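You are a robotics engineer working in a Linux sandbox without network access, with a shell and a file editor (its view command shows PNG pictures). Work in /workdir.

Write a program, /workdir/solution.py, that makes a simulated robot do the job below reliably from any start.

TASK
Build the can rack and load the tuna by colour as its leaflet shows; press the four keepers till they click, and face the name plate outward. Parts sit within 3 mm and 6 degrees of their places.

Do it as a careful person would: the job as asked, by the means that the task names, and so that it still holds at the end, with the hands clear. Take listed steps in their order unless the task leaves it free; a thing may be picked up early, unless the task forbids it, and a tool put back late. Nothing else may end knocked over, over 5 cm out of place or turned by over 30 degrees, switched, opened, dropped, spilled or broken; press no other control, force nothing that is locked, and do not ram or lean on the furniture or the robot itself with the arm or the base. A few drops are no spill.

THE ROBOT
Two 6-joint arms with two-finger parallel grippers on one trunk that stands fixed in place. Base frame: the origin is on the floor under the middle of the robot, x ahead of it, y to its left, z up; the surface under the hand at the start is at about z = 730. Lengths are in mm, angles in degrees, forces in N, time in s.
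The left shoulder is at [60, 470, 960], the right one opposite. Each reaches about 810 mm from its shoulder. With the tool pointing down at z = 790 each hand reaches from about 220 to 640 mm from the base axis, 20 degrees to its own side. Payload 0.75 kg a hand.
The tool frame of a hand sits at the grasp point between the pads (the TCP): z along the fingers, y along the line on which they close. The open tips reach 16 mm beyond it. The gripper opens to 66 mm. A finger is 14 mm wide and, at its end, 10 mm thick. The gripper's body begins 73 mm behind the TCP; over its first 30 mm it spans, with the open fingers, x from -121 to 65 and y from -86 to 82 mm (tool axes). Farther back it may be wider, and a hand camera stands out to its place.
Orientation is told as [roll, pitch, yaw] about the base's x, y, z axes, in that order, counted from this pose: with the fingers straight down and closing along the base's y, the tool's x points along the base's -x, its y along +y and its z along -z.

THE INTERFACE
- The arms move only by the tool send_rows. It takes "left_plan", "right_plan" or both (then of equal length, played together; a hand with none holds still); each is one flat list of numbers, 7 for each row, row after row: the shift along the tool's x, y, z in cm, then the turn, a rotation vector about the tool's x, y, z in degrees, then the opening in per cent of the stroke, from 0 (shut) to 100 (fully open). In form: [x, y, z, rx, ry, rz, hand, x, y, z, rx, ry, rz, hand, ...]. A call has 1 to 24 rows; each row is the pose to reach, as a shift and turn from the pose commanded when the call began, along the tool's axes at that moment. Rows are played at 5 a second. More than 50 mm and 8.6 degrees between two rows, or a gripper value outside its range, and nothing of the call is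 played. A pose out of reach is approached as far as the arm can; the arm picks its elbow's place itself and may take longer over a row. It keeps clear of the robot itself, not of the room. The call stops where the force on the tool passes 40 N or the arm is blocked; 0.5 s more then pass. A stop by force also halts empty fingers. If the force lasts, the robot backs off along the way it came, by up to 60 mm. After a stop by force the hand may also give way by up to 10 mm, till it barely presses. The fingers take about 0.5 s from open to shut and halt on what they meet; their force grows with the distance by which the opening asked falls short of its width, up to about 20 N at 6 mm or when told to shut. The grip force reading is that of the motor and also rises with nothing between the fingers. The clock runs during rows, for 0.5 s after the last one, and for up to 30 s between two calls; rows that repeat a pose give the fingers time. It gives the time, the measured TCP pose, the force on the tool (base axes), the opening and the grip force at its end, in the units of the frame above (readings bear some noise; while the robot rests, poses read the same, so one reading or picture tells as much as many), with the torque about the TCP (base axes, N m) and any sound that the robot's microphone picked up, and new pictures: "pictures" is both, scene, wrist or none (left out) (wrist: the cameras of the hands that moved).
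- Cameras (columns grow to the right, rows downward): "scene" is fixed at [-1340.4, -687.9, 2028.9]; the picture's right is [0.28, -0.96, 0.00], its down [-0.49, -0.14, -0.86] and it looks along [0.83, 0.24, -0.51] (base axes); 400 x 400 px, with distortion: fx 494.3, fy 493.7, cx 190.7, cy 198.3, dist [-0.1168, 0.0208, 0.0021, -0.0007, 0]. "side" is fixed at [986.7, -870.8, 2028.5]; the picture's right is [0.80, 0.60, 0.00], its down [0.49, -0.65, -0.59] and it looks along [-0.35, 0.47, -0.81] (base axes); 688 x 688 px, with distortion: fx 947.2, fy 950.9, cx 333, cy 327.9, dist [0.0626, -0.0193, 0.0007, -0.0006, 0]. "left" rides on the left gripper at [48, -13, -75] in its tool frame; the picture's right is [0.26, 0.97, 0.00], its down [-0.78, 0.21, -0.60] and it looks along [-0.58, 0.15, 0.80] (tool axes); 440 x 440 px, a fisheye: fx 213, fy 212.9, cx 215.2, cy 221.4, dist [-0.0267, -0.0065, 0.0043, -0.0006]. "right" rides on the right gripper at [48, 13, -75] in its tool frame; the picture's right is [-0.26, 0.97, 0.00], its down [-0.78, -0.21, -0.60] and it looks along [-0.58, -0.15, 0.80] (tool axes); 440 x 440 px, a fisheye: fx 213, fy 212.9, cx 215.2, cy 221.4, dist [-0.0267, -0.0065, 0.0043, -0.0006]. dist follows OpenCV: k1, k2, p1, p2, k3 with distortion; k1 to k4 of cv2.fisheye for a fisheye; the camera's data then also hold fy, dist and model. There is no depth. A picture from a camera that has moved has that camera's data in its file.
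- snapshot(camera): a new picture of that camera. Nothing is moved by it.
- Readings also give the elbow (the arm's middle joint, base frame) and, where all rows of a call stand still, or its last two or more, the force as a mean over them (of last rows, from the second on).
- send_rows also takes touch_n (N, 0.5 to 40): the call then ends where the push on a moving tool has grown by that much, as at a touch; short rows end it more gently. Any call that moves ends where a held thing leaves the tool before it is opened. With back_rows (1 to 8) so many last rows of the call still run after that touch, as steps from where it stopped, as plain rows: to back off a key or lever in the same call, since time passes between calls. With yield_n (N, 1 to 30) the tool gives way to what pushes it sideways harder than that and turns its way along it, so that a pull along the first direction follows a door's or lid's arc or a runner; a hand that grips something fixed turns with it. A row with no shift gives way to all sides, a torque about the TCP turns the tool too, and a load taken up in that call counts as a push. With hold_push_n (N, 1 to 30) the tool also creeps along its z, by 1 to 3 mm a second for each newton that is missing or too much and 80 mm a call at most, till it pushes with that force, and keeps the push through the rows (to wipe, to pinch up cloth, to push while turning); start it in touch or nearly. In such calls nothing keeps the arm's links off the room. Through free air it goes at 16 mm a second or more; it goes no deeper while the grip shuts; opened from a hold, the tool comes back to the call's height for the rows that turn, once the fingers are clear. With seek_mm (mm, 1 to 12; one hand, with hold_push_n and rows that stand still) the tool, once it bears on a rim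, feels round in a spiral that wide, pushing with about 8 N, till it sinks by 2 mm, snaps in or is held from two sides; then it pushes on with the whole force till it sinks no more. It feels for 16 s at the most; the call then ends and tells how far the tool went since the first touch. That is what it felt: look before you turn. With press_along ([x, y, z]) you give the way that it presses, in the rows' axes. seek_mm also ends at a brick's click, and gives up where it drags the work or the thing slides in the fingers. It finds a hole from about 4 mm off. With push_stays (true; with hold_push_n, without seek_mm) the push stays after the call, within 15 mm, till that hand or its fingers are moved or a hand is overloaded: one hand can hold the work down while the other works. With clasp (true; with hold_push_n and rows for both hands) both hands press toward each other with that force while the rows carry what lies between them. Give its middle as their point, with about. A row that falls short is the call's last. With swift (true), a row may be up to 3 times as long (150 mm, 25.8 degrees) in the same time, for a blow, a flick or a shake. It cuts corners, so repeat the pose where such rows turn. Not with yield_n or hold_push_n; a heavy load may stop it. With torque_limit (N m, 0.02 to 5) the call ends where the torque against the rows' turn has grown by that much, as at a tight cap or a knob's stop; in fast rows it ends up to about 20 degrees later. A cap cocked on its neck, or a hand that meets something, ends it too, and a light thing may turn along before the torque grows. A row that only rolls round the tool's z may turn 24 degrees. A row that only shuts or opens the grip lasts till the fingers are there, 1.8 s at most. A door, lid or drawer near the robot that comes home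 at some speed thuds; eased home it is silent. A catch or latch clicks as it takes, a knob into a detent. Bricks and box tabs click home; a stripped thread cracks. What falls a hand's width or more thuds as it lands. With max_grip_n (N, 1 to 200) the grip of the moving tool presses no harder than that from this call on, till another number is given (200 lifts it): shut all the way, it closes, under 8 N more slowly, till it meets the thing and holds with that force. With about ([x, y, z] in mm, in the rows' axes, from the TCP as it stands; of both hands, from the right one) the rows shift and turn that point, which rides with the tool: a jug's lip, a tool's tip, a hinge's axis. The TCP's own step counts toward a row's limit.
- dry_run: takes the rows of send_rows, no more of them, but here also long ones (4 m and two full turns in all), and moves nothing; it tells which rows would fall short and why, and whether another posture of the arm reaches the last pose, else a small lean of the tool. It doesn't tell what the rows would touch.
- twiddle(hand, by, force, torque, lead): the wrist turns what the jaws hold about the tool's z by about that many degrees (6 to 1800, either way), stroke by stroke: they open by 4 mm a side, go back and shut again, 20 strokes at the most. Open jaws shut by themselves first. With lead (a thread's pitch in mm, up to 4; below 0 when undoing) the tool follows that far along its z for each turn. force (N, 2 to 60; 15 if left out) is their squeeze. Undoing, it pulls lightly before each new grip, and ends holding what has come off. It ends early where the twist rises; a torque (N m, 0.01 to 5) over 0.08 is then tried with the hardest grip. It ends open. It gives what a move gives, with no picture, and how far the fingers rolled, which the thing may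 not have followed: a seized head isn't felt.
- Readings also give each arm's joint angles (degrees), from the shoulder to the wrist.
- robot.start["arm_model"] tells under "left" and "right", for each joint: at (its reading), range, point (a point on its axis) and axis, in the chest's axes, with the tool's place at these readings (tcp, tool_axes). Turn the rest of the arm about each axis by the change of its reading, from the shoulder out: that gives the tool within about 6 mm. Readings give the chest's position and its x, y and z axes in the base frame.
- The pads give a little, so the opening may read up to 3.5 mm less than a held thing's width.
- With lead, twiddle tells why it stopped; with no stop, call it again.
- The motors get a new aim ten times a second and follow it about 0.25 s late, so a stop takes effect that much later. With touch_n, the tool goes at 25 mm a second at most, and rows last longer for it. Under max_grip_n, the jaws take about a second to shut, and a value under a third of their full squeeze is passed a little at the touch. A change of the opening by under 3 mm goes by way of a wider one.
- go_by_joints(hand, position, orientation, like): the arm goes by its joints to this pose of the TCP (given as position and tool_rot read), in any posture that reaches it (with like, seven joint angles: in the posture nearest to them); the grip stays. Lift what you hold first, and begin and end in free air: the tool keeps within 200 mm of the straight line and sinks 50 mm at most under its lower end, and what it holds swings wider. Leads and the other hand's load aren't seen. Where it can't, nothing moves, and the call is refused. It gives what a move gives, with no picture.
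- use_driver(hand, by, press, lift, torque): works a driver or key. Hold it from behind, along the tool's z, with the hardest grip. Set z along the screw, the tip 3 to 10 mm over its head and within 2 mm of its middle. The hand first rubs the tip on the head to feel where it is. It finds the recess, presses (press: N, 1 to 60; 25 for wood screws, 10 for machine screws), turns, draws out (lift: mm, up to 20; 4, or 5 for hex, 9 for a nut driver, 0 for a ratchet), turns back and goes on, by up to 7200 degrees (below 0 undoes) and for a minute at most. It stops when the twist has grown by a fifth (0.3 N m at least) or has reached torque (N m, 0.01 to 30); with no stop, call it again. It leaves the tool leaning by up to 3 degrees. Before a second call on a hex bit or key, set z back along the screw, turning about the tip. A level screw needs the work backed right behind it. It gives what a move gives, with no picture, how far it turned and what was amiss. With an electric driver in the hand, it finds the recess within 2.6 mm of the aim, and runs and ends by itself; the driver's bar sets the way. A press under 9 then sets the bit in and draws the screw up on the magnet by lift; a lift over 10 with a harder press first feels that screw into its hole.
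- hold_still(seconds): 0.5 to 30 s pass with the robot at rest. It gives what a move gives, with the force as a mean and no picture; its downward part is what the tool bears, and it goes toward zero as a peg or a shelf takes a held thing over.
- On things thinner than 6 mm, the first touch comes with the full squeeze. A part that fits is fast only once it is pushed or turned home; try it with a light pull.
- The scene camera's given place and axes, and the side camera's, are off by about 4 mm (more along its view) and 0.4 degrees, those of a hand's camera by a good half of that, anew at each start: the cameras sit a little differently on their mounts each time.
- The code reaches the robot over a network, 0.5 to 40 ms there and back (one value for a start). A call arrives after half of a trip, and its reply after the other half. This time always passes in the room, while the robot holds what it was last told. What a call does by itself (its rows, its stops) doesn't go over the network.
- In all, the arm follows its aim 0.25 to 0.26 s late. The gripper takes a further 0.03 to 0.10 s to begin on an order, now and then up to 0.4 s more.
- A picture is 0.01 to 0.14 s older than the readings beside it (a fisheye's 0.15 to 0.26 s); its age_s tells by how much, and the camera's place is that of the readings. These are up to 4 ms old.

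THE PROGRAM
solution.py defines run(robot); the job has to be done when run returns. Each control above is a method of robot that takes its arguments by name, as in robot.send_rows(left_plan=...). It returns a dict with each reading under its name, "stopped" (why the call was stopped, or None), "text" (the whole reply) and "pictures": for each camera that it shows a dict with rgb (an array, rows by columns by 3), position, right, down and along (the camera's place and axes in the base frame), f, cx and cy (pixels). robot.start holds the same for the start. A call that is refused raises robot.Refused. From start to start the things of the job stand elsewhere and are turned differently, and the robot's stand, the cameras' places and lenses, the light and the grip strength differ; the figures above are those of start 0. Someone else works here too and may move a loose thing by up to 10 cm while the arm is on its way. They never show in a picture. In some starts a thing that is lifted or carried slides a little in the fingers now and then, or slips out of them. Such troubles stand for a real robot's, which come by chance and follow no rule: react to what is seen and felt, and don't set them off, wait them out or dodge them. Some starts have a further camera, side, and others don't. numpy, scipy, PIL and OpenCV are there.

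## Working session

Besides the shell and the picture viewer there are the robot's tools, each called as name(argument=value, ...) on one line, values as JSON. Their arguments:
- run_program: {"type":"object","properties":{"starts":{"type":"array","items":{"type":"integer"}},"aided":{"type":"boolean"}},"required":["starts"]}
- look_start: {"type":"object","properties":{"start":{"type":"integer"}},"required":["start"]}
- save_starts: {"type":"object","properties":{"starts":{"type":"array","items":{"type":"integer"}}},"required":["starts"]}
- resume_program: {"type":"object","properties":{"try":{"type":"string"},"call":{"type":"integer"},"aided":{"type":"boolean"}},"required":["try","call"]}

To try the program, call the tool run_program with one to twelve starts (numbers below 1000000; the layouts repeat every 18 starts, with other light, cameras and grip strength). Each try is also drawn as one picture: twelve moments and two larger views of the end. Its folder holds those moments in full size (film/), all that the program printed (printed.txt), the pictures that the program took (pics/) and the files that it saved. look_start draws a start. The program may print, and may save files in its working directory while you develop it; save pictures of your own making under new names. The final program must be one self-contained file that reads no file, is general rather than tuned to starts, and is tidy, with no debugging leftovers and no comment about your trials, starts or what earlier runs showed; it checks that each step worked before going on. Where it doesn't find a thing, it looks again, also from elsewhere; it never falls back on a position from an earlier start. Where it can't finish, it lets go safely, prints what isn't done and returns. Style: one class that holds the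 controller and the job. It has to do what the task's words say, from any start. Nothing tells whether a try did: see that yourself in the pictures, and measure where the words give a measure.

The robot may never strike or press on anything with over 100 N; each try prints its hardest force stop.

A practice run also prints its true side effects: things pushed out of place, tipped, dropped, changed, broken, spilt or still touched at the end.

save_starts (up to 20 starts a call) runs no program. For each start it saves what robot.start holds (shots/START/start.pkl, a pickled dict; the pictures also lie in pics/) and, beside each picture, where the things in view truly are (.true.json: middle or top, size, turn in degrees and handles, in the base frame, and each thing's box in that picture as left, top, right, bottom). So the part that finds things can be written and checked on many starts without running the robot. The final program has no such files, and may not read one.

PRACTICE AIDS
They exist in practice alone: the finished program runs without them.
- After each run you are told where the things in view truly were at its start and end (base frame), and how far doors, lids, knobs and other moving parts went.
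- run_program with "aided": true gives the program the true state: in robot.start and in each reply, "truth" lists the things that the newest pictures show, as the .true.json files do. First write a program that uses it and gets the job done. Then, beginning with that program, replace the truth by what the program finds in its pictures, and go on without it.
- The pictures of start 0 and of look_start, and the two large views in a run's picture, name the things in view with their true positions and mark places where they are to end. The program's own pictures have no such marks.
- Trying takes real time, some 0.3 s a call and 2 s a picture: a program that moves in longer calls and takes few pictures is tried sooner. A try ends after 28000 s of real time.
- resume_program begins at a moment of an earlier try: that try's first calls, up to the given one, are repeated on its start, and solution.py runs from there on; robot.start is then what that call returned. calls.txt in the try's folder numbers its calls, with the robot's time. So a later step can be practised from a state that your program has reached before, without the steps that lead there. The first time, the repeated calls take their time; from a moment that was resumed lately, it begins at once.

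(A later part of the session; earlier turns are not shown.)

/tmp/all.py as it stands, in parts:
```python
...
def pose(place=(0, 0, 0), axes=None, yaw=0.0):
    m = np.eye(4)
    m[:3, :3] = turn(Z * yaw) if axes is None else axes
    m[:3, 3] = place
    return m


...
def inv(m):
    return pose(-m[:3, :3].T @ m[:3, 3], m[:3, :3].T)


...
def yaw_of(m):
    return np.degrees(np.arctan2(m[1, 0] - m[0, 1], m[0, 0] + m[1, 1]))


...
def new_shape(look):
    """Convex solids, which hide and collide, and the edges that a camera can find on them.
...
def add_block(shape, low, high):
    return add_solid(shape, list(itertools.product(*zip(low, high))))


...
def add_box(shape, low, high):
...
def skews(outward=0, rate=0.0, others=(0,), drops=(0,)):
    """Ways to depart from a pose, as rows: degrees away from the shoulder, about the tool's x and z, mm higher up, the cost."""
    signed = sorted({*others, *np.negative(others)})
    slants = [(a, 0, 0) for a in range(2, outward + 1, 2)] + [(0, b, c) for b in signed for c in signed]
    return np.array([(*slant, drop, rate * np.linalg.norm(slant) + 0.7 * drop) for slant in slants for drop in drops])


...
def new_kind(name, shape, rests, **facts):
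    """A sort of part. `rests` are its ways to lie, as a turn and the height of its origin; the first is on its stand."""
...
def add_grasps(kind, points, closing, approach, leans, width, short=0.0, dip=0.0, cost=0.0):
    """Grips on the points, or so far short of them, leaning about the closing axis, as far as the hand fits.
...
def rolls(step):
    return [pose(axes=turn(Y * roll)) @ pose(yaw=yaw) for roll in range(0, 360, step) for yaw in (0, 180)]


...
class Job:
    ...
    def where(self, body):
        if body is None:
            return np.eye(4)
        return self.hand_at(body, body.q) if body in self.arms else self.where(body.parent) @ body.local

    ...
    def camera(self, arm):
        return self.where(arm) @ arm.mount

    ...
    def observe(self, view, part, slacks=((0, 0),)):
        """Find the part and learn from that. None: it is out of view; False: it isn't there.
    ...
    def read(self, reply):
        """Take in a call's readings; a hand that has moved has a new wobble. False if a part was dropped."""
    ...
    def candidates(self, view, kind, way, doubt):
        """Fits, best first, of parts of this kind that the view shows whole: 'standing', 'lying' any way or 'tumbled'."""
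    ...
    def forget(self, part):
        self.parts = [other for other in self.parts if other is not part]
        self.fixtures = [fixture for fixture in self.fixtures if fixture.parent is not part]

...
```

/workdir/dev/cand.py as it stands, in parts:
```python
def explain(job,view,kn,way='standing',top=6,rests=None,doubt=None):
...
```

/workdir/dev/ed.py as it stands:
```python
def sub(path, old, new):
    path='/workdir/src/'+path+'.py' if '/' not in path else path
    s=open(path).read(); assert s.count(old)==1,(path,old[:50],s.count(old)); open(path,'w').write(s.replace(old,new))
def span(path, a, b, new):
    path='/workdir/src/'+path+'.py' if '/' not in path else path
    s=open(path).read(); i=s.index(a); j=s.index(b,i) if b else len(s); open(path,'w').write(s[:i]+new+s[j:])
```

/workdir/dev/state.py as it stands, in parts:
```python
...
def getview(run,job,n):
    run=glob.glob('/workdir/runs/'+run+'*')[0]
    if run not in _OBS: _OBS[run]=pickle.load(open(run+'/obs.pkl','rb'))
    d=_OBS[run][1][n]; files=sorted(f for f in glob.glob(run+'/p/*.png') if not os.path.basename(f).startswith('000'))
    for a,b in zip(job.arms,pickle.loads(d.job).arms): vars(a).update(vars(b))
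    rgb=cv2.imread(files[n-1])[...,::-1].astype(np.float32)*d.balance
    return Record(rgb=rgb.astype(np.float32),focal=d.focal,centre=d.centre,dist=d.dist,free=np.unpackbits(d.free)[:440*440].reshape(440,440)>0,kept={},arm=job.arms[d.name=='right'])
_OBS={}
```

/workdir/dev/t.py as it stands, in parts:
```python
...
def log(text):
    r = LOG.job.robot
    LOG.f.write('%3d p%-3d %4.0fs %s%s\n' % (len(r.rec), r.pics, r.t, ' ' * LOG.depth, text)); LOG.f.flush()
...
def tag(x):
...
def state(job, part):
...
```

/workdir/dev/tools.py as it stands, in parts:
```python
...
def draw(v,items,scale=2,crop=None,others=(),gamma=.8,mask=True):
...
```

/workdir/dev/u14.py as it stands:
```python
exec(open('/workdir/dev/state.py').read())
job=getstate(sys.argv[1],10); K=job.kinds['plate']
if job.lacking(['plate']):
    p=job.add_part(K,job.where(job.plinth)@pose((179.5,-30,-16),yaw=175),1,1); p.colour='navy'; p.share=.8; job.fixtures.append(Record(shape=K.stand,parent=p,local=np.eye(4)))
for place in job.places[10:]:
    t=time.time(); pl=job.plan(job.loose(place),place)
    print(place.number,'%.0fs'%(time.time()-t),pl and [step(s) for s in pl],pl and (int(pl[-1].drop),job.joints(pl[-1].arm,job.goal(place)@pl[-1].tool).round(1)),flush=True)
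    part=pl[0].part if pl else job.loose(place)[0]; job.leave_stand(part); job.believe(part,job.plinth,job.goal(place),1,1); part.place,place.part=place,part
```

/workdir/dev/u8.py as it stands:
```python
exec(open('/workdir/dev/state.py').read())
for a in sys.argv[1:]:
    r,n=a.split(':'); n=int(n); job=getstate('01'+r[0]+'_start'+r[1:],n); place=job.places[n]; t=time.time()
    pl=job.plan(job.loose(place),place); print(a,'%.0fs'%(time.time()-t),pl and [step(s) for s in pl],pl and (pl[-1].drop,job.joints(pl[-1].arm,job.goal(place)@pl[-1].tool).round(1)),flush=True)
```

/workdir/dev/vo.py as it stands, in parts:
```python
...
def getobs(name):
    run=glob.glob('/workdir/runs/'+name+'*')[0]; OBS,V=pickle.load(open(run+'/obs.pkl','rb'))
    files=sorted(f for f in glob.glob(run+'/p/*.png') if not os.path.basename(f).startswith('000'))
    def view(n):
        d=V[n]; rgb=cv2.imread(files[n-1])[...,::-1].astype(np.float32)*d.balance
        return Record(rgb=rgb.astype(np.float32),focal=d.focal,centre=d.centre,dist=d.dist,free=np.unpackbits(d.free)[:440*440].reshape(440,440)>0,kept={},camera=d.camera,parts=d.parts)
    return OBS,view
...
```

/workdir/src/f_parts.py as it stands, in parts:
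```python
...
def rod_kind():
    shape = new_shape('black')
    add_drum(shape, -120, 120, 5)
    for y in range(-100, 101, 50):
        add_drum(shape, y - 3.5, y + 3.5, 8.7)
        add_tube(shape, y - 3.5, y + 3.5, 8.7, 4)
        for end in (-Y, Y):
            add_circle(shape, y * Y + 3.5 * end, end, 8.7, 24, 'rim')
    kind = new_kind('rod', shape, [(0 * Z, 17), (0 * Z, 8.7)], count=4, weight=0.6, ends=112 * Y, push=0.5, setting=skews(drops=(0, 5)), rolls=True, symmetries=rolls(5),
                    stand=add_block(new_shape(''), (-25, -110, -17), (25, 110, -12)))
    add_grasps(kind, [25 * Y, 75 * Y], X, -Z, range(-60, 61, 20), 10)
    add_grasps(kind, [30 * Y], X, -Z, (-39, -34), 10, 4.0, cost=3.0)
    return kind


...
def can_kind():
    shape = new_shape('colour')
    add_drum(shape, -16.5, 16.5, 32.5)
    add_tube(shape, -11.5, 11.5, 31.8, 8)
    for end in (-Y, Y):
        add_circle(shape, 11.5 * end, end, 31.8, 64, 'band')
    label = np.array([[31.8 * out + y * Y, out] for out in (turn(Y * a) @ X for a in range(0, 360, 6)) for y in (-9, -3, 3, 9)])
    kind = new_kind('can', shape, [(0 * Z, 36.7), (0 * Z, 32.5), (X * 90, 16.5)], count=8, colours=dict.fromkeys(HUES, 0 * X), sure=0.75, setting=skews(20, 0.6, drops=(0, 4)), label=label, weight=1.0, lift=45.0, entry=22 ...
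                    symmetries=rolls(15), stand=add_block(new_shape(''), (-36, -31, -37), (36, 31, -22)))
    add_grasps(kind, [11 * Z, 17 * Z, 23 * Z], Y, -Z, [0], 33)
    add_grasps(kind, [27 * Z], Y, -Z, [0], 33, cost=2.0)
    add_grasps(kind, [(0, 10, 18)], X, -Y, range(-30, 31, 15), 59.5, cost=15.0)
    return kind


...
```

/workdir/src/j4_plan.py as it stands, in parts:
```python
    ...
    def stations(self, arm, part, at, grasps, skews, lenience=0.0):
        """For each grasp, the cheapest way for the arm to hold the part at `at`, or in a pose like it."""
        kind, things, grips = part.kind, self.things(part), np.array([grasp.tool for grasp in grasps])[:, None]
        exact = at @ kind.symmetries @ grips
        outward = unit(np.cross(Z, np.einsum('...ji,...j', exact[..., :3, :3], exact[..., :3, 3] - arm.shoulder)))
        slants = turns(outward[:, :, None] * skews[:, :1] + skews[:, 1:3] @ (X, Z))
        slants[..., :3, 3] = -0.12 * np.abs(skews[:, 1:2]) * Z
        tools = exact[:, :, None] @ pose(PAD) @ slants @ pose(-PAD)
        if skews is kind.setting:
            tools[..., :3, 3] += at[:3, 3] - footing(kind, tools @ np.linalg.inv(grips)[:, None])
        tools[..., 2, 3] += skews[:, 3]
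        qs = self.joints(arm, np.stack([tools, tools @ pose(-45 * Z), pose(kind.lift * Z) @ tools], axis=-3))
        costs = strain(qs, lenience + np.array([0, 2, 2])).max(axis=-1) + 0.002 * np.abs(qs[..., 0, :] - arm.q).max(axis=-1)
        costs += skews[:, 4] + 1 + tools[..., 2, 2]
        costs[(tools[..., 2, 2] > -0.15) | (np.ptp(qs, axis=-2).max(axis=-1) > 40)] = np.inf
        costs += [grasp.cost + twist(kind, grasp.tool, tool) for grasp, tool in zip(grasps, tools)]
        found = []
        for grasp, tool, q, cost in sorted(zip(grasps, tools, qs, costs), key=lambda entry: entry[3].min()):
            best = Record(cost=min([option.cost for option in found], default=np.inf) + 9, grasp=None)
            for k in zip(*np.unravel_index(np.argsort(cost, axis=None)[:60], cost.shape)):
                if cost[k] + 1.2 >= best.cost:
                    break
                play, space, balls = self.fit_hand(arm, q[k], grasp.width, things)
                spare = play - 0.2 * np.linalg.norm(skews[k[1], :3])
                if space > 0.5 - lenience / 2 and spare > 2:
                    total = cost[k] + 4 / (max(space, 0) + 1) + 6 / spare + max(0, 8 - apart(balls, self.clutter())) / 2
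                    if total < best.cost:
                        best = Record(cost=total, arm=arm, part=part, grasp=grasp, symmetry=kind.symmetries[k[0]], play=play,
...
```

```bash
cd /workdir && python - <<'E'
exec(open('dev/ed.py').read())
sub('j4_plan','''        if skews is kind.setting:
''','''        if setting := skews is kind.setting:
''')
sub('j4_plan',"np.argsort(cost, axis=None)[:60]","np.argsort(cost, axis=None)[:600 if setting else 60]")
sub('f_parts',"setting=skews(20, 0.6, drops=(0, 4)), label=label","setting=skews(20, 0.4, drops=(0, 3, 6)), label=label")
sub('f_parts',"symmetries=rolls(15), stand","symmetries=rolls(10), stand")
E
sed -i 's/job.joints(pl\[-1\].arm,job.goal(place)@pl\[-1\].tool).round(1)),flush=True)/job.joints(pl[-1].arm,job.goal(place)@pl[-1].tool).round(0)[1:3],"sp %.1f"%job.fit_hand(pl[-1].arm,job.joints(pl[-1].arm,job.goal(place)@pl[-1].tool)[None],pl[-1].grasp.width,job.things(pl[0].part))[1],(pl[-1].tool@inv(pl[-1].grasp.tool))[:3,1].round(2)),flush=True)/' dev/u14.py
export OMP_NUM_THREADS=1; (timeout 560 python dev/u14.py 017_start165 > /tmp/a0.txt 2>&1 & timeout 560 python dev/u14.py 017_start162 > /tmp/a1.txt 2>&1; wait); cat /tmp/a0.txt /tmp/a1.txt | cut -c1-250
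```

```text
10 5s ['R[ 0 25 26][ 0.  0. -1.] c2.3 p22.0 sk0', 'L[  0 -54  31][ 0.   0.7 -0.8] c7.0 p16 sk0', 'L[  0 -54  31][ 0.   0.7 -0.8] c11.0 p6.0 sk0'] (5, array([77., 30.]), 'sp 1.2', array([-0.,  1.,  0.]))
11 1s ['R[ 0  0 11][ 0.  0. -1.] c1.7 p15.0 sk0', 'R[ 0  0 11][ 0.  0. -1.] c1.0 p22.0 sk0'] (0, array([59., 43.]), 'sp 12.0', array([ 0., -1., -0.]))
12 11s ['R[ 0  0 23][ 0.  0. -1.] c1.8 p22.0 sk0', 'R[ 0  0 23][ 0.  0. -1.] c2.4 p6.0 sk0'] (0, array([55., 45.]), 'sp 2.8', array([ 0., -1., -0.]))
13 7s ['R[ 0  0 23][ 0.  0. -1.] c1.5 p22.0 sk0', 'R[ 0  0 23][ 0.  0. -1.] c3.1 p6.0 sk0'] (0, array([63., 36.]), 'sp 3.1', array([ 0., -1., -0.]))
14 10s ['R[ 0  0 23][ 0.  0. -1.] c2.2 p22.0 sk0', 'R[ 0  0 23][ 0.  0. -1.] c3.8 p6.0 sk0'] (0, array([68., 36.]), 'sp 2.4', array([-0.,  1.,  0.]))
15 20s ['R[ 0  0 23][ 0.  0. -1.] c1.0 p22.0 sk0', 'R[ 0  0 23][ 0.  0. -1.] c14.2 p6.0 sk18'] (0, array([72., 24.]), 'sp 1.7', array([-0.02,  0.98, -0.19]))
16 7s ['R[ 0  0 23][ 0.  0. -1.] c1.5 p22.0 sk0', 'R[ 0  0 23][ 0.  0. -1.] c4.8 p10.0 sk6'] (0, array([67., 33.]), 'sp 4.5', array([-0.01,  1.  , -0.06]))
17 19s ['R[ 0  0 23][ 0.  0. -1.] c1.2 p22.0 sk0', 'L[ 0  0 17][ 0.  0. -1.] c4.7 p16 sk0', 'L[ 0  0 17][ 0.  0. -1.] c8.5 p22.0 sk16'] (0, array([70., 28.]), 'sp 4.9', array([0.02, 0.98, 0.2 ]))
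18 6s ['R[ 0  0 17][ 0.  0. -1.] c1.4 p22.0 sk0', 'L[ 0  0 23][ 0.  0. -1.] c5.0 p16 sk0', 'L[ 0  0 23][ 0.  0. -1.] c3.1 p10.0 sk2'] (0, array([66., 33.]), 'sp 3.0', array([0.  , 1.  , 0.02]))
10 2s ['R[ 0  0 26][ 0.  0. -1.] c2.5 p22.0 sk0', 'R[ 0  0 26][ 0.  0. -1.] c2.7 p6.0 sk0'] (0, array([69., 38.]), 'sp 1.7', array([0., 1., 0.]))
11 1s ['R[ 0  0 11][ 0.  0. -1.] c1.8 p15.0 sk0', 'R[ 0  0 11][ 0.  0. -1.] c1.5 p22.0 sk0'] (0, array([64., 44.]), 'sp 12.0', array([0., 1., 0.]))
12 4s ['R[ 0  0 23][ 0.  0. -1.] c2.1 p22.0 sk0', 'R[ 0  0 23][ 0.  0. -1.] c3.9 p6.0 sk0'] (0, array([70., 38.]), 'sp 3.1', array([-0., -1., -0.]))
13 7s ['R[ 0  0 23][ 0.  0. -1.] c1.0 p22.0 sk0', 'R[ 0  0 23][ 0.  0. -1.] c3.0 p6.0 sk0'] (0, array([62., 36.]), 'sp 3.1', array([0., 1., 0.]))
14 5s ['R[ 0  0 23][ 0.  0. -1.] c1.7 p22.0 sk0', 'R[ 0  0 23][ 0.  0. -1.] c2.8 p6.0 sk0'] (0, array([54., 51.]), 'sp 3.1', array([0., 1., 0.]))
15 1s ['R[ 0  0 11][ 0.  0. -1.] c0.8 p22.0 sk0', 'R[ 0  0 11][ 0.  0. -1.] c0.9 p22.0 sk0'] (0, array([66., 37.]), 'sp 12.0', array([0., 1., 0.]))
16 5s ['R[ 0  0 23][ 0.  0. -1.] c1.4 p22.0 sk0', 'R[ 0  0 23][ 0.  0. -1.] c3.1 p6.0 sk0'] (0, array([69., 32.]), 'sp 3.1', array([0., 1., 0.]))
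17 5s ['R[ 0  0 23][ 0.  0. -1.] c1.3 p22.0 sk0', 'R[ 0  0 23][ 0.  0. -1.] c2.3 p6.0 sk0'] (0, array([62., 39.]), 'sp 2.8', array([0., 1., 0.]))
18 5s ['R[ 0  0 23][ 0.  0. -1.] c1.7 p22.0 sk0', 'R[ 0  0 23][ 0.  0. -1.] c2.3 p6.0 sk0'] (0, array([55., 53.]), 'sp 2.8', array([0., 1., 0.]))
```

```bash
cd /workdir && python - <<'E'
exec(open('dev/ed.py').read())
sub('f_parts',"symmetries=rolls(10), stand","symmetries=rolls(15), stand")
sub('f_parts',"setting=skews(20, 0.4, drops=(0, 3, 6)), label=label","setting=skews(18, 0.45, drops=(0, 3, 6)), label=label")
E
export OMP_NUM_THREADS=1; (timeout 560 python dev/u14.py 017_start165 > /tmp/a0.txt 2>&1 & timeout 560 python dev/u14.py 017_start183 > /tmp/a1.txt 2>&1; wait); cat /tmp/a0.txt /tmp/a1.txt | grep -E "^1[5-8]" | cut -c1-250; S=1.5 W=3 python dev/vo.py 017_start183 3 4 5 6 7 8 >/dev/null; grep -n "discover view rod" runs/017_start183/log.txt | head -3
```

```text
15 10s ['R[ 0  0 23][ 0.  0. -1.] c1.0 p22.0 sk0', 'R[ 0  0 23][ 0.  0. -1.] c14.7 p6.0 sk8'] (6, array([72., 23.]), 'sp 1.3', array([ 0.03, -1.  ,  0.09]))
16 5s ['R[ 0  0 23][ 0.  0. -1.] c1.5 p22.0 sk0', 'R[ 0  0 23][ 0.  0. -1.] c3.8 p6.0 sk0'] (0, array([70., 27.]), 'sp 3.1', array([-0.,  1.,  0.]))
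17 13s ['R[ 0  0 23][ 0.  0. -1.] c1.2 p22.0 sk0', 'L[ 0  0 23][ 0.  0. -1.] c4.8 p16 sk0', 'L[ 0  0 23][ 0.  0. -1.] c9.2 p22.0 sk16'] (0, array([69., 29.]), 'sp 6.1', array([0.02, 0.98, 0.2 ]))
18 4s ['R[ 0  0 23][ 0.  0. -1.] c1.4 p22.0 sk0', 'L[ 0  0 23][ 0.  0. -1.] c4.8 p16 sk0', 'L[ 0  0 23][ 0.  0. -1.] c2.5 p6.0 sk0'] (0, array([65., 36.]), 'sp 3.1', array([-0.,  1.,  0.]))
15 10s ['R[ 0  0 23][ 0.  0. -1.] c1.0 p22.0 sk0', 'R[ 0  0 23][ 0.  0. -1.] c13.8 p6.0 sk8'] (6, array([71., 24.]), 'sp 1.3', array([-0.03,  1.  , -0.09]))
16 3s ['R[ 0  0 23][ 0.  0. -1.] c1.3 p22.0 sk0', 'R[ 0  0 23][ 0.  0. -1.] c3.5 p6.0 sk0'] (0, array([69., 28.]), 'sp 3.1', array([ 0., -1.,  0.]))
17 11s ['R[ 0  0 23][ 0.  0. -1.] c1.4 p22.0 sk0', 'L[ 0  0 23][ 0.  0. -1.] c4.8 p16 sk0', 'L[ 0  0 23][ 0.  0. -1.] c9.5 p22.0 sk16'] (0, array([69., 29.]), 'sp 6.1', array([0.02, 0.98, 0.2 ]))
18 5s ['R[ 0  0 23][ 0.  0. -1.] c1.6 p22.0 sk0', 'L[ 0  0 23][ 0.  0. -1.] c4.8 p16 sk0', 'L[ 0  0 23][ 0.  0. -1.] c2.8 p6.0 sk0'] (0, array([65., 36.]), 'sp 3.1', array([-0.,  1., -0.]))
15: 17 p7    104s  discover view rod -> [rod19] (427 300 760)0.74
19: 19 p8    119s  discover view rod -> [rod22, rod23] (311 303 760)0.74 (350 302 760)0.61
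28: 33 p15   196s  discover view rod -> [rod25] (392 299 760)0.59
```

View /workdir/v/a.png

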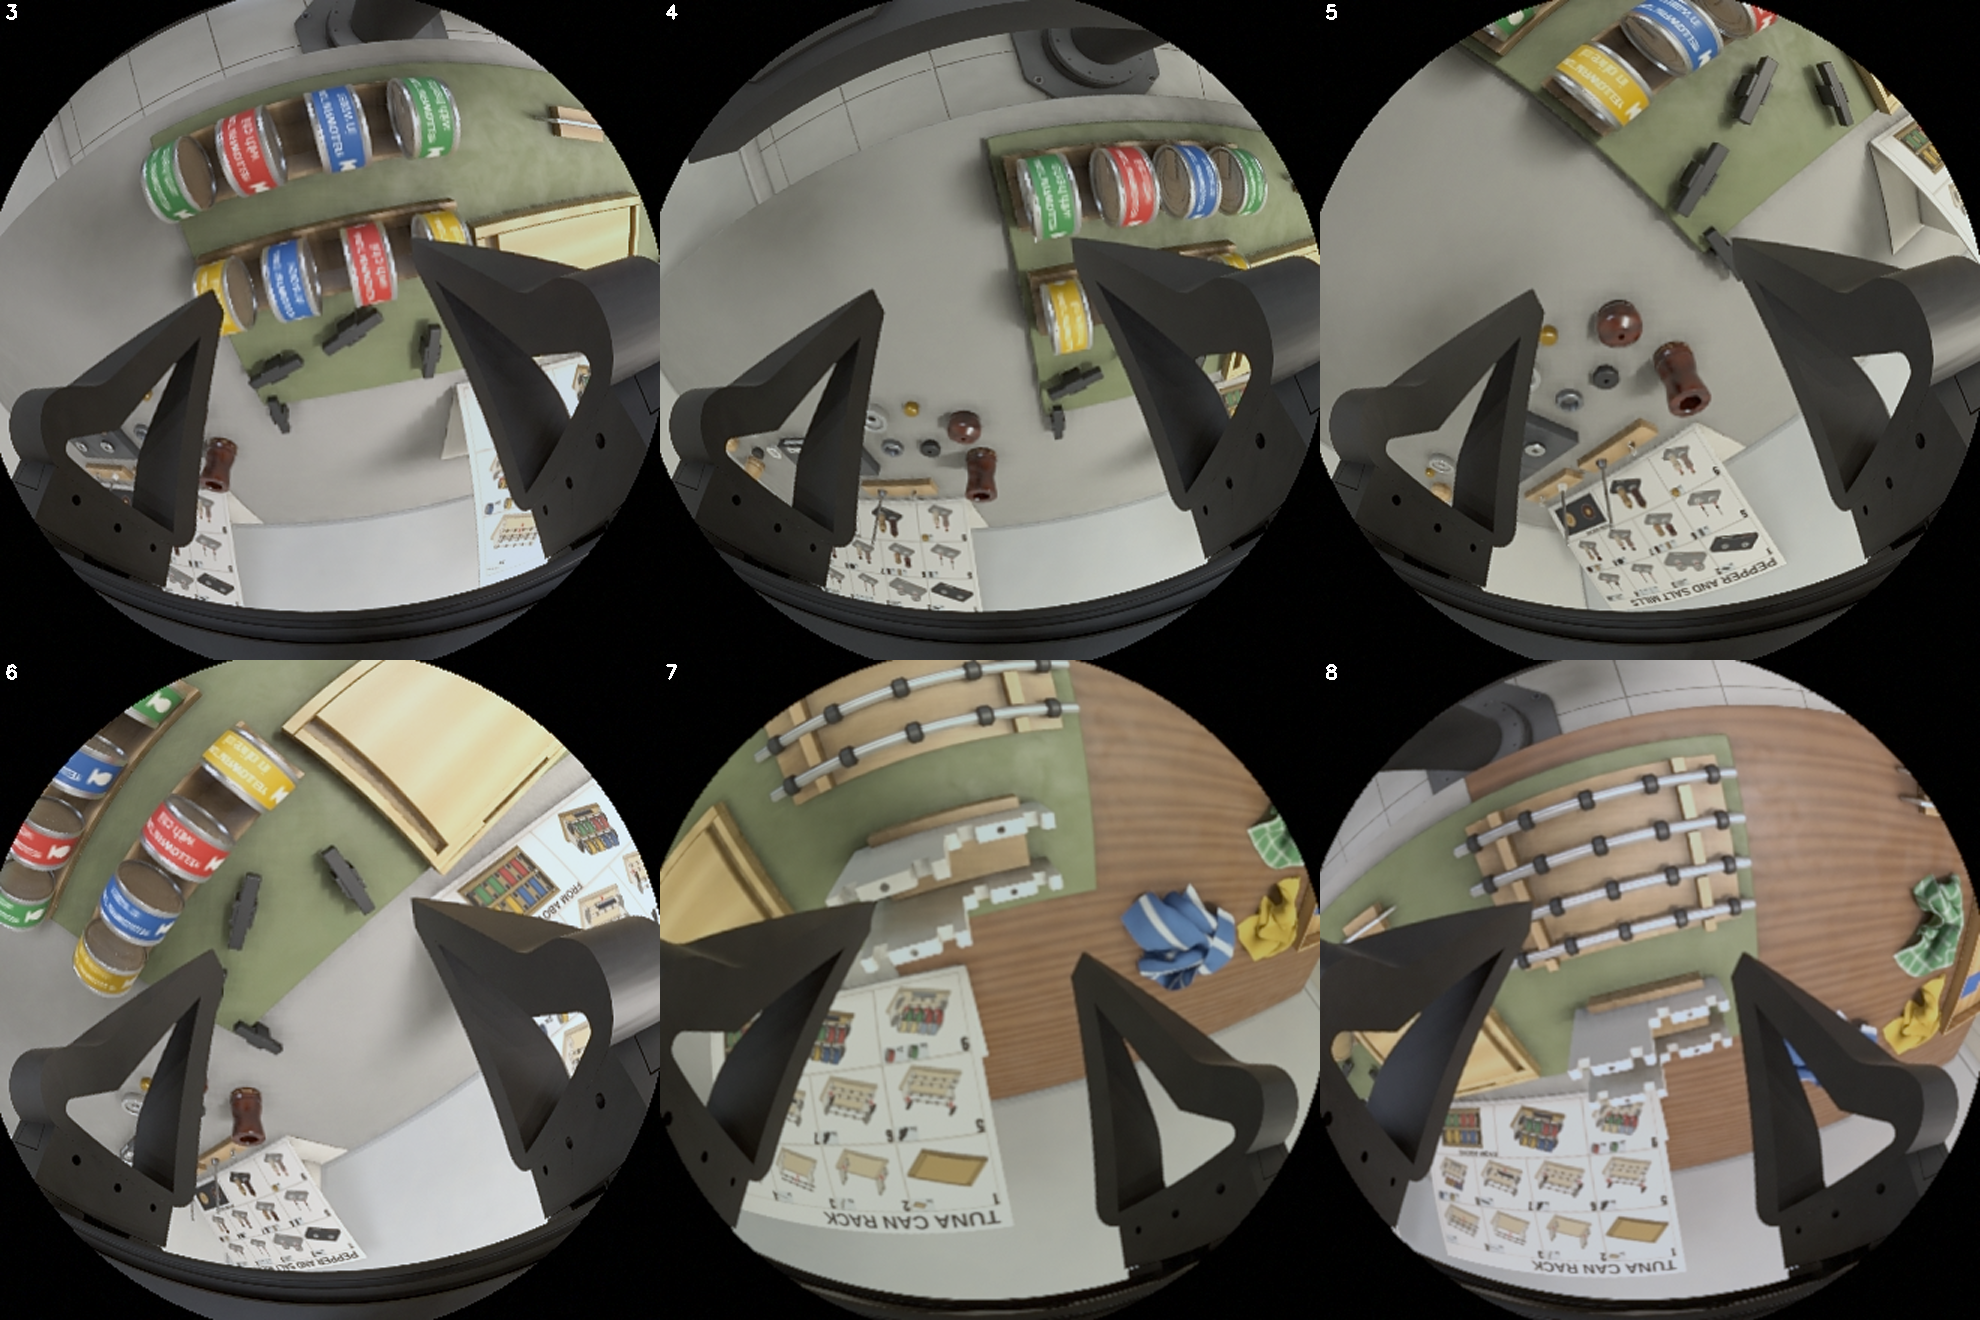

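```bash
cd /workdir && cat > dev/u20.py <<'E'
exec(open('/workdir/dev/state.py').read()); 
exec(open('/workdir/dev/vo.py').read().split("if __name__")[0].split("\n",2)[2])
OBS,view=getobs('017_start183'); ims=[]
for n in map(int,sys.argv[1].split(',')):
    v=view(n); v.rgb=v.rgb.clip(0,255); o=[o for o in OBS if o.pic==n and o.tag.startswith('rod')][-1]; at=o.fit.at
    W=v.camera@at; W=pose(W[:3,3],yaw=yaw_of(np.array([np.cross(W[:3,1],Z),W[:3,1],Z]).T)); at=inv(v.camera)@W
    sh=new_shape('red')
    for y in (-75,75): add_box(sh,(-20,y-6,-13),(20,y+6,float(sys.argv[2])))
    ims.append(draw(v,[(sh,at)],2.2,mask=False,crop=(0,330,0,440)))
cv2.imwrite('v/a.png',np.vstack([np.hstack(ims[:2]),np.hstack(ims[2:4])]))
E
grep -n "rod" runs/017_start183/log.txt | sed -n 8,70p | grep -E "pick|check" | cut -c1-90 | head -24; python dev/u20.py 39,40,67,68 -1
```

```text
72: 90 p37   358s   check L rod19 -> True share 0.75 errP (1.8 -0.8 0.6) tilt 0
73: 92 p38   359s   check L rod19 -> True share 0.72 errP (1.9 -0.9 0.7) tilt 0
74: 94 p39   361s   check L rod19 -> True share 0.75 errP (2.1 -1.0 0.8) tilt 0
76: 97 p40   364s   check L rod19 -> True share 0.72 held (0.0 0.3 0.1 -0.1 -0.0 0.1) errP
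79:100 p41   375s   check L rod19 -> True share 0.73 held (0.0 0.1 0.1 -0.0 0.0 0.1) vs pl
80:102 p42   377s   check L rod19 -> True share 0.71 held (-0.0 0.1 0.1 0.0 0.0 0.1) vs pl
82:104 p43   381s   check L rod19 -> True share 0.74 held (-0.0 0.2 0.2 -0.5 -0.0 0.1) vs 
83:108 p44   385s  check L rod19 -> True share 0.78 vs place (-0.8 -0.9 -0.2)(-0.8 -0.0 0.
88:110 p45   411s   check L rod23 -> True share 0.75 errP (2.3 1.3 1.3) tilt 0
89:112 p46   412s   check L rod23 -> True share 0.70 errP (2.2 1.0 1.2) tilt 0
90:114 p47   414s   check L rod23 -> True share 0.70 errP (2.2 0.9 1.1) tilt 0
92:117 p48   417s   check L rod23 -> True share 0.72 held (0.0 0.1 -0.2 -0.0 0.0 0.1) errP
95:119 p49   422s   check L rod23 -> True share 0.70 held (-0.0 -0.1 -0.2 0.0 0.0 0.1) vs 
96:121 p50   424s   check L rod23 -> True share 0.70 held (-0.0 -0.1 -0.2 0.1 0.0 0.1) vs 
97:123 p51   426s   check L rod23 -> True share 0.68 held (-0.0 -0.1 -0.3 0.1 0.0 0.1) vs 
99:125 p52   430s   check L rod23 -> True share 0.71 held (-0.0 -0.1 -0.2 -0.5 -0.0 0.1) v
100:127 p53   432s   check L rod23 -> True share 0.68 held (-0.0 -0.1 -0.2 -0.6 -0.0 0.2) 
102:129 p54   436s   check L rod23 -> True share 0.71 held (-0.0 0.0 -0.2 -1.3 -0.0 0.1) v
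103:133 p55   440s  check L rod23 -> True share 0.79 vs place (-0.3 0.4 0.2)(-0.5 0.0 0.2)
108:135 p56   463s   check L rod25 -> True share 0.76 errP (2.3 0.7 0.3) tilt 0
109:137 p57   464s   check L rod25 -> True share 0.71 errP (2.7 0.9 0.4) tilt 0
110:139 p58   466s   check L rod25 -> True share 0.72 errP (2.9 1.0 0.5) tilt 0
112:142 p59   469s   check L rod25 -> True share 0.72 held (-0.1 -0.3 -0.1 -0.5 0.0 -0.0) 
115:144 p60   478s   check L rod25 -> True share 0.73 held (-0.1 -0.5 -0.1 -0.6 0.0 -0.1) 
```

View /workdir/v/a.png

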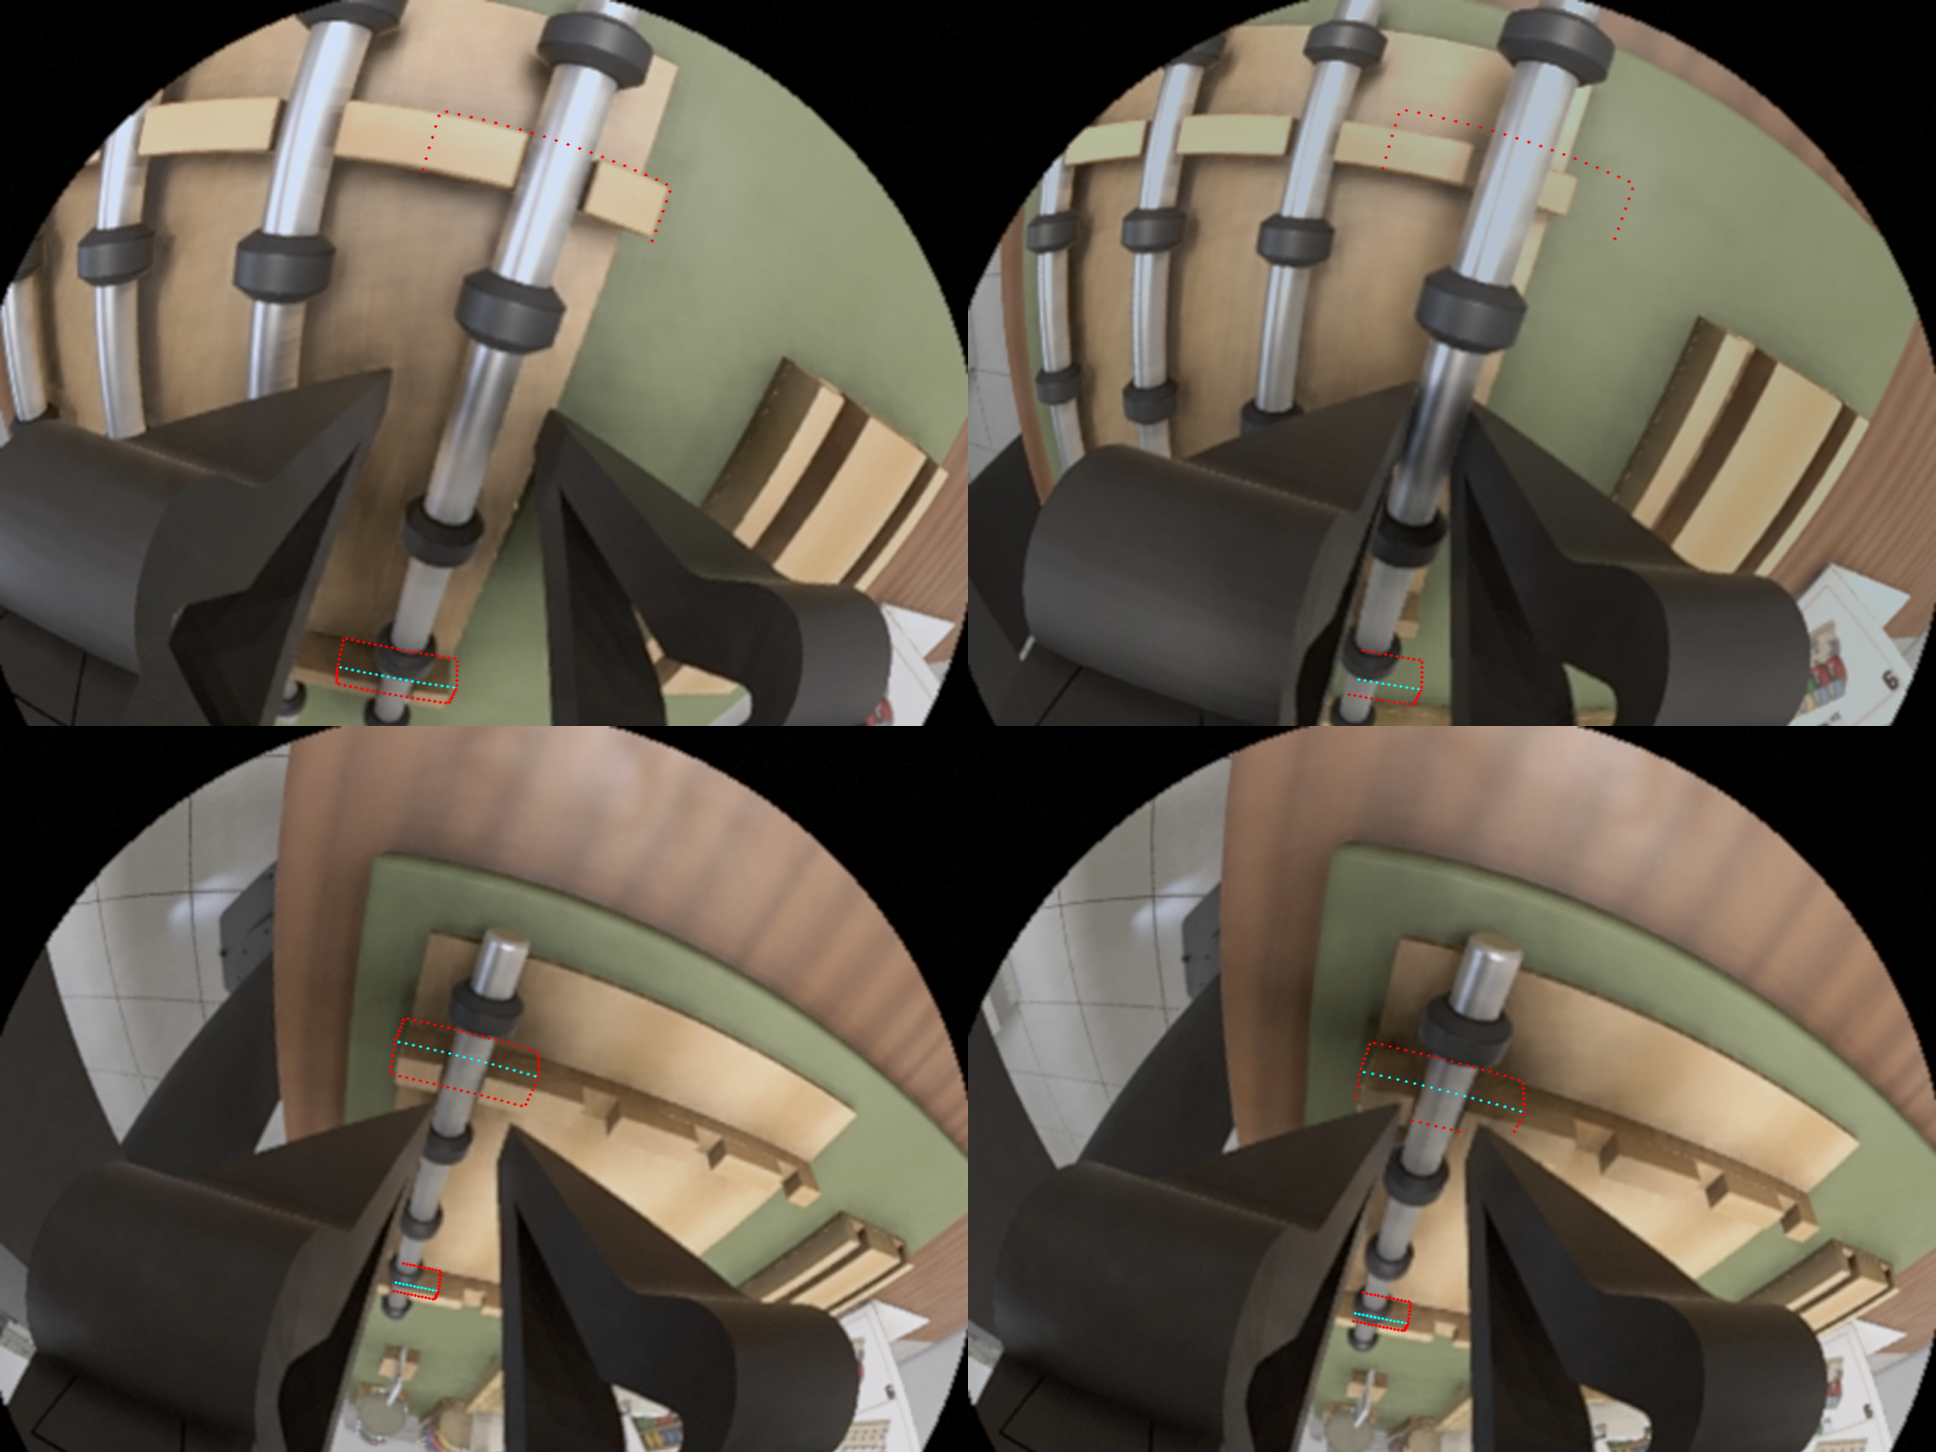

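```bash
cd /workdir && python - <<'E'
exec(open('dev/ed.py').read())
sub('f_parts','''    kind = new_kind('rod', shape, [(0 * Z, 17), (0 * Z, 8.7)], count=4, weight=0.6, ends=112 * Y, push=0.5, setting=skews(drops=(0, 5)), rolls=True, symmetries=rolls(5),
                    stand=add_block(new_shape(''), (-25, -110, -17), (25, 110, -12)))
''','''    stand = add_block(new_shape(''), (-25, -110, -17), (25, 110, -12))
    for y in (-75, 75):
        add_block(stand, (-21, y - 6, -12), (21, y + 6, 0))
    kind = new_kind('rod', shape, [(0 * Z, 17), (0 * Z, 8.7)], count=4, weight=0.6, ends=112 * Y, push=0.5, stand=stand,
                    setting=skews(drops=(0, 5)), rolls=True, symmetries=rolls(5))
''')
E
cat >> dev/state.py <<'E'
_gs=getstate
def getstate(run,n,fresh=True):
    job=_gs(run,n,fresh)
    for f in job.fixtures:
        if fresh and abs(np.ptp(f.shape.corners[:,1])-220)<1: f.shape=job.kinds['rod'].stand
    return job
E
grep -h "grab rod" runs/01[4567]*/log.txt | sed 's/.*grab rod[0-9]* //' | sed 's/ c[0-9.]* play[0-9.]*//; s/width.*//' | sed 's/^[LR]//' | sort | uniq -c | sort -rn | head -14
export OMP_NUM_THREADS=1; (python dev/u8.py 7165:2 7165:4 7165:5 7183:5 6147:4 > /tmp/a0.txt 2>&1 & python dev/u8.py 7162:2 7162:3 7162:4 7162:5 7173:2 7173:5 > /tmp/a1.txt 2>&1; wait); cat /tmp/a0.txt /tmp/a1.txt | cut -c1-300
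```

```text
     80 [(0 25 0)](0.0 0.0 -1.0) -> True 
     42 [(0 25 0)](0.0 -0.3 -0.9) -> True 
     29 [(0 25 0)](0.0 -0.6 -0.8) -> True 
      5 [(0 27 3)](0.0 -0.6 -0.8) -> True 
      3 [(0 75 0)](0.0 -0.3 -0.9) -> True 
      3 [(0 75 0)](0.0 -0.3 -0.9) -> False 
      2 [(0 33 3)](0.0 -0.6 -0.8) -> True 
      1 [(0 75 0)](0.0 -0.6 -0.8) -> False 
      1 [(0 25 0)](0.0 0.0 -1.0) -> False 
7165:2 19s ['L[ 0 25  0][ 0.  0. -1.] c3.4 p22.0 sk0', 'L[ 0 25  0][ 0.  0. -1.] c1.8 p22.0 sk0'] (np.float64(0.0), array([-54. ,  64.2,  37.7,  12.8,  75.5,  31.8]))
7165:4 17s ['L[ 0 33  3][ 0.  -0.6 -0.8] c7.2 p15.0 sk0', 'L[ 0 33  3][ 0.  -0.6 -0.8] c13.5 p6.0 sk0'] (np.float64(5.0), array([-32.4,  77.8,  27.8, -40.9,  72.5,  62.7]))
7165:5 9s ['L[ 0 25  0][ 0.  -0.3 -0.9] c4.8 p6.0 sk0', 'L[ 0 25  0][ 0.  -0.3 -0.9] c9.2 p6.0 sk0'] (np.float64(5.0), array([ -39.5,   76.7,   23.4,   -5.3,   61.8, -126.4]))
7183:5 10s ['L[ 0 25  0][ 0.  -0.3 -0.9] c4.8 p6.0 sk0', 'L[ 0 25  0][ 0.  -0.3 -0.9] c8.9 p6.0 sk0'] (np.float64(5.0), array([ -39.4,   76.5,   23.8,   -5.2,   61.8, -126.3]))
6147:4 18s ['L[ 0 33  3][ 0.  -0.6 -0.8] c7.0 p22.0 sk0', 'L[ 0 33  3][ 0.  -0.6 -0.8] c13.6 p6.0 sk0'] (np.float64(5.0), array([-32.4,  77.9,  27.7, -40.8,  72.6,  62.6]))
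7162:2 24s ['L[ 0 25  0][ 0.  0. -1.] c3.3 p22.0 sk0', 'R[ 0 25  0][ 0.  0. -1.] c2.9 p16 sk0', 'R[ 0 25  0][ 0.  0. -1.] c1.9 p22.0 sk0'] (np.float64(0.0), array([ 37.1,  67.9,  39. , -33.6,  43.3, -36.7]))
7162:3 14s ['L[ 0 25  0][ 0.  0. -1.] c3.4 p22.0 sk0', 'R[ 0 25  0][ 0.  -0.3 -0.9] c3.1 p16 sk0', 'R[ 0 25  0][ 0.  -0.3 -0.9] c1.8 p22.0 sk0'] (np.float64(0.0), array([ 29.1,  62.8,  42.9,  13. ,  51.1, -71.4]))
7162:4 12s ['L[ 0 25  0][ 0.  0. -1.] c3.1 p22.0 sk0', 'R[ 0 25  0][ 0.  0. -1.] c2.7 p16 sk0', 'R[ 0 25  0][ 0.  0. -1.] c2.2 p15.0 sk0'] (np.float64(0.0), array([ 43. ,  71.7,  34.4, -20.5,  55.7, -40.2]))
7162:5 5s ['L[ 0 25  0][ 0.  -0.6 -0.8] c4.3 p6.0 sk0', 'L[ 0 25  0][ 0.  -0.6 -0.8] c2.9 p22.0 sk0'] (np.float64(0.0), array([ -46.7,   74.3,   38.3,  -29. ,   23. , -103.4]))
7173:2 19s ['L[ 0 25  0][ 0.  0. -1.] c3.2 p22.0 sk0', 'L[ 0 25  0][ 0.  0. -1.] c1.9 p22.0 sk0'] (np.float64(0.0), array([-50.2,  68. ,  36.6,  33. ,  55.3,  27.9]))
7173:5 5s ['L[ 0 25  0][ 0.  0. -1.] c4.1 p6.0 sk0', 'L[ 0 25  0][ 0.  0. -1.] c1.8 p22.0 sk0'] (np.float64(0.0), array([-59.6,  68.5,  39.7,  20.5,  62.4,  24.7]))
```

```bash
cd /workdir && python - <<'E'
exec(open('dev/ed.py').read())
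sub('f_parts','''    add_grasps(kind, [25 * Y, 75 * Y], X, -Z, range(-60, 61, 20), 10)
''','''    add_grasps(kind, [25 * Y], X, -Z, range(-60, 61, 20), 10)
    add_grasps(kind, [75 * Y], X, -Z, (-30, 0, 30), 10, cost=4.0)
''')
E
cat > dev/u21.py <<'E'
exec(open('/workdir/dev/state.py').read())
for run in sorted(glob.glob('/workdir/runs/01[567]*'))[int(sys.argv[1])::2]:
    run=os.path.basename(run)
    try: job=getstate(run,0); v=getview(run,job,2)
    except Exception as e: continue
    for p in list(job.parts):
        if p not in (job.plinth,job.mat): job.forget(p)
    out=[]
    for n in (1,2):
        v=getview(run,job,n); job.observe(v,job.plinth,((3,1),))
        f=job.candidates(v,job.kinds['plate'],'standing',job.kinds['plate'].doubt)
        out.append(' '.join('%s%s y%.0f m%.2f'%(x.colour,(inv(job.where(job.plinth))@x.at)[:2,3].round(),yaw_of(x.at),x.merit) for x in f[:1]) or '-')
    print(run[2:3]+run[-3:],int(run[-3:])%18,' | '.join(out),flush=True); _OBS.clear()
E
export OMP_NUM_THREADS=1; (timeout 560 python dev/u21.py 0 > /tmp/a0.txt 2>&1 & timeout 560 python dev/u21.py 1 > /tmp/a1.txt 2>&1; wait); cat /tmp/a0.txt /tmp/a1.txt | sort -k2 -n
```

```text
5126 0 - | navy[-160.    1.] y2 m0.78
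6144 0 - | -
7162 0 - | navy[-161.    1.] y2 m0.87
5127 1 white[-160.    2.] y-1 m0.81 | -
5129 3 white[173. -31.] y-2 m0.78 | navy[182. -51.] y-1 m0.82
7165 3 - | navy[162. -55.] y-5 m0.72
7183 3 - | navy[163. -55.] y-5 m0.75
5130 4 - | navy[-160.   -0.] y-0 m0.82
6148 4 - | navy[-160.   -0.] y0 m0.87
7166 4 - | navy[-160.   -1.] y0 m0.93
5131 5 - | navy[-162.   -1.] y-1 m0.83
7168 6 - | navy[-162.   -0.] y-1 m0.78
5133 7 - | -
5135 9 - | navy[-159.    3.] y2 m0.87
5136 10 white[162.  -0.] y0 m0.88 | navy[158.   0.] y-3 m0.74
5137 11 white[-165.    2.] y-3 m0.76 | navy[-158.   -3.] y-2 m0.70
7173 11 - | navy[-159.   -2.] y-2 m0.69
5138 12 white[-162.   -1.] y2 m0.97 | navy[-161.    1.] y1 m0.76
6156 12 white[-161.   -1.] y2 m0.95 | -
6157 13 - | -
5140 14 - | navy[144.  -8.] y-1 m0.69
5142 16 - | -
7178 16 white[-161.   -0.] y-1 m0.96 | navy[-161.    1.] y-0 m0.82
```

```bash
cd /workdir && cat > dev/u22.py <<'E'
exec(open('/workdir/dev/state.py').read()); ims=[]
for run in ('016_start144','015_start133','016_start157','015_start142','016_start156'):
    job=getstate(run,0)
    for p in list(job.parts):
        if p not in (job.plinth,job.mat): job.forget(p)
    v=getview(run,job,2); job.observe(v,job.plinth,((3,1),)); print(run); o=explain(job,v,'plate','standing',3); v.rgb=v.rgb.clip(0,255)
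    ims.append(draw(v,[(job.kinds['plate'].shape,o[0][1].at)] if o else [],1.4)); _OBS.clear()
    os.system("grep -m1 'discover view plate' runs/%s/log.txt"%run)
ims.append(ims[0]*0); cv2.imwrite('v/a.png',np.vstack([np.hstack(ims[:3]),np.hstack(ims[3:])]))
E
OMP_NUM_THREADS=1 python -u dev/u22.py
```

```text
016_start144
  rest 0 [-160.   -0.  -15.] yaw -179 merit 0.83 seen 208 paint 0.99 weakest 0.79   view 1.00 None
  rest 0 [-160.   -0.  -16.] yaw 1 merit 0.83 seen 417 paint 0.99 weakest 0.75   view 1.00 None
  rest 0 [-160.   -0.  -15.] yaw -178 merit 0.83 seen 207 paint 0.99 weakest 0.79   view 1.00 None
  7 p2     19s  discover view plate -> [plate6] blue(421 -104 747)0.74
015_start133
  rest 0 [-161.    1.  -15.] yaw 1 merit 0.85 seen 430 paint 0.97 weakest 0.78   view 1.00 None
  rest 0 [-161.    1.  -15.] yaw 1 merit 0.85 seen 430 paint 0.97 weakest 0.78   view 1.00 None
  rest 0 [-161.    1.  -15.] yaw 1 merit 0.84 seen 430 paint 0.97 weakest 0.78   view 1.00 None
  7 p2     16s  discover view plate -> [plate6] blue(371 -53 747)0.75
016_start157
  rest 0 [-156.   -2.  -17.] yaw 4 merit 0.89 seen 431 paint 0.98 weakest 0.88   view 1.00 None
  rest 0 [-156.   -2.  -17.] yaw 4 merit 0.89 seen 431 paint 0.98 weakest 0.88   view 1.00 None
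  rest 0 [-156.   -2.  -17.] yaw 4 merit 0.88 seen 431 paint 0.99 weakest 0.87   view 1.00 None
  7 p2     20s  discover view plate -> [plate6] blue(383 -110 747)0.67
015_start142
  rest 0 [-160.   -0.  -15.] yaw -1 merit 0.89 seen 411 paint 0.99 weakest 0.83   view 1.00 None
  rest 0 [-160.   -0.  -15.] yaw -1 merit 0.89 seen 411 paint 0.99 weakest 0.83   view 1.00 None
  rest 0 [-160.   -0.  -15.] yaw -1 merit 0.89 seen 411 paint 0.99 weakest 0.83   view 1.00 None
  7 p2     17s  discover view plate -> [plate6] blue(413 -40 747)0.70
016_start156
  rest 0 [-161.   -0.  -15.] yaw -0 merit 0.93 seen 412 paint 0.99 weakest 0.90   view 1.00 None
  rest 0 [-161.   -0.  -15.] yaw 1 merit 0.93 seen 411 paint 0.99 weakest 0.90   view 1.00 None
  rest 0 [-161.   -0.  -15.] yaw 1 merit 0.93 seen 411 paint 0.99 weakest 0.90   view 1.00 None
  7 p2     19s  discover view plate -> [plate6] blue(417 -58 747)0.67
```

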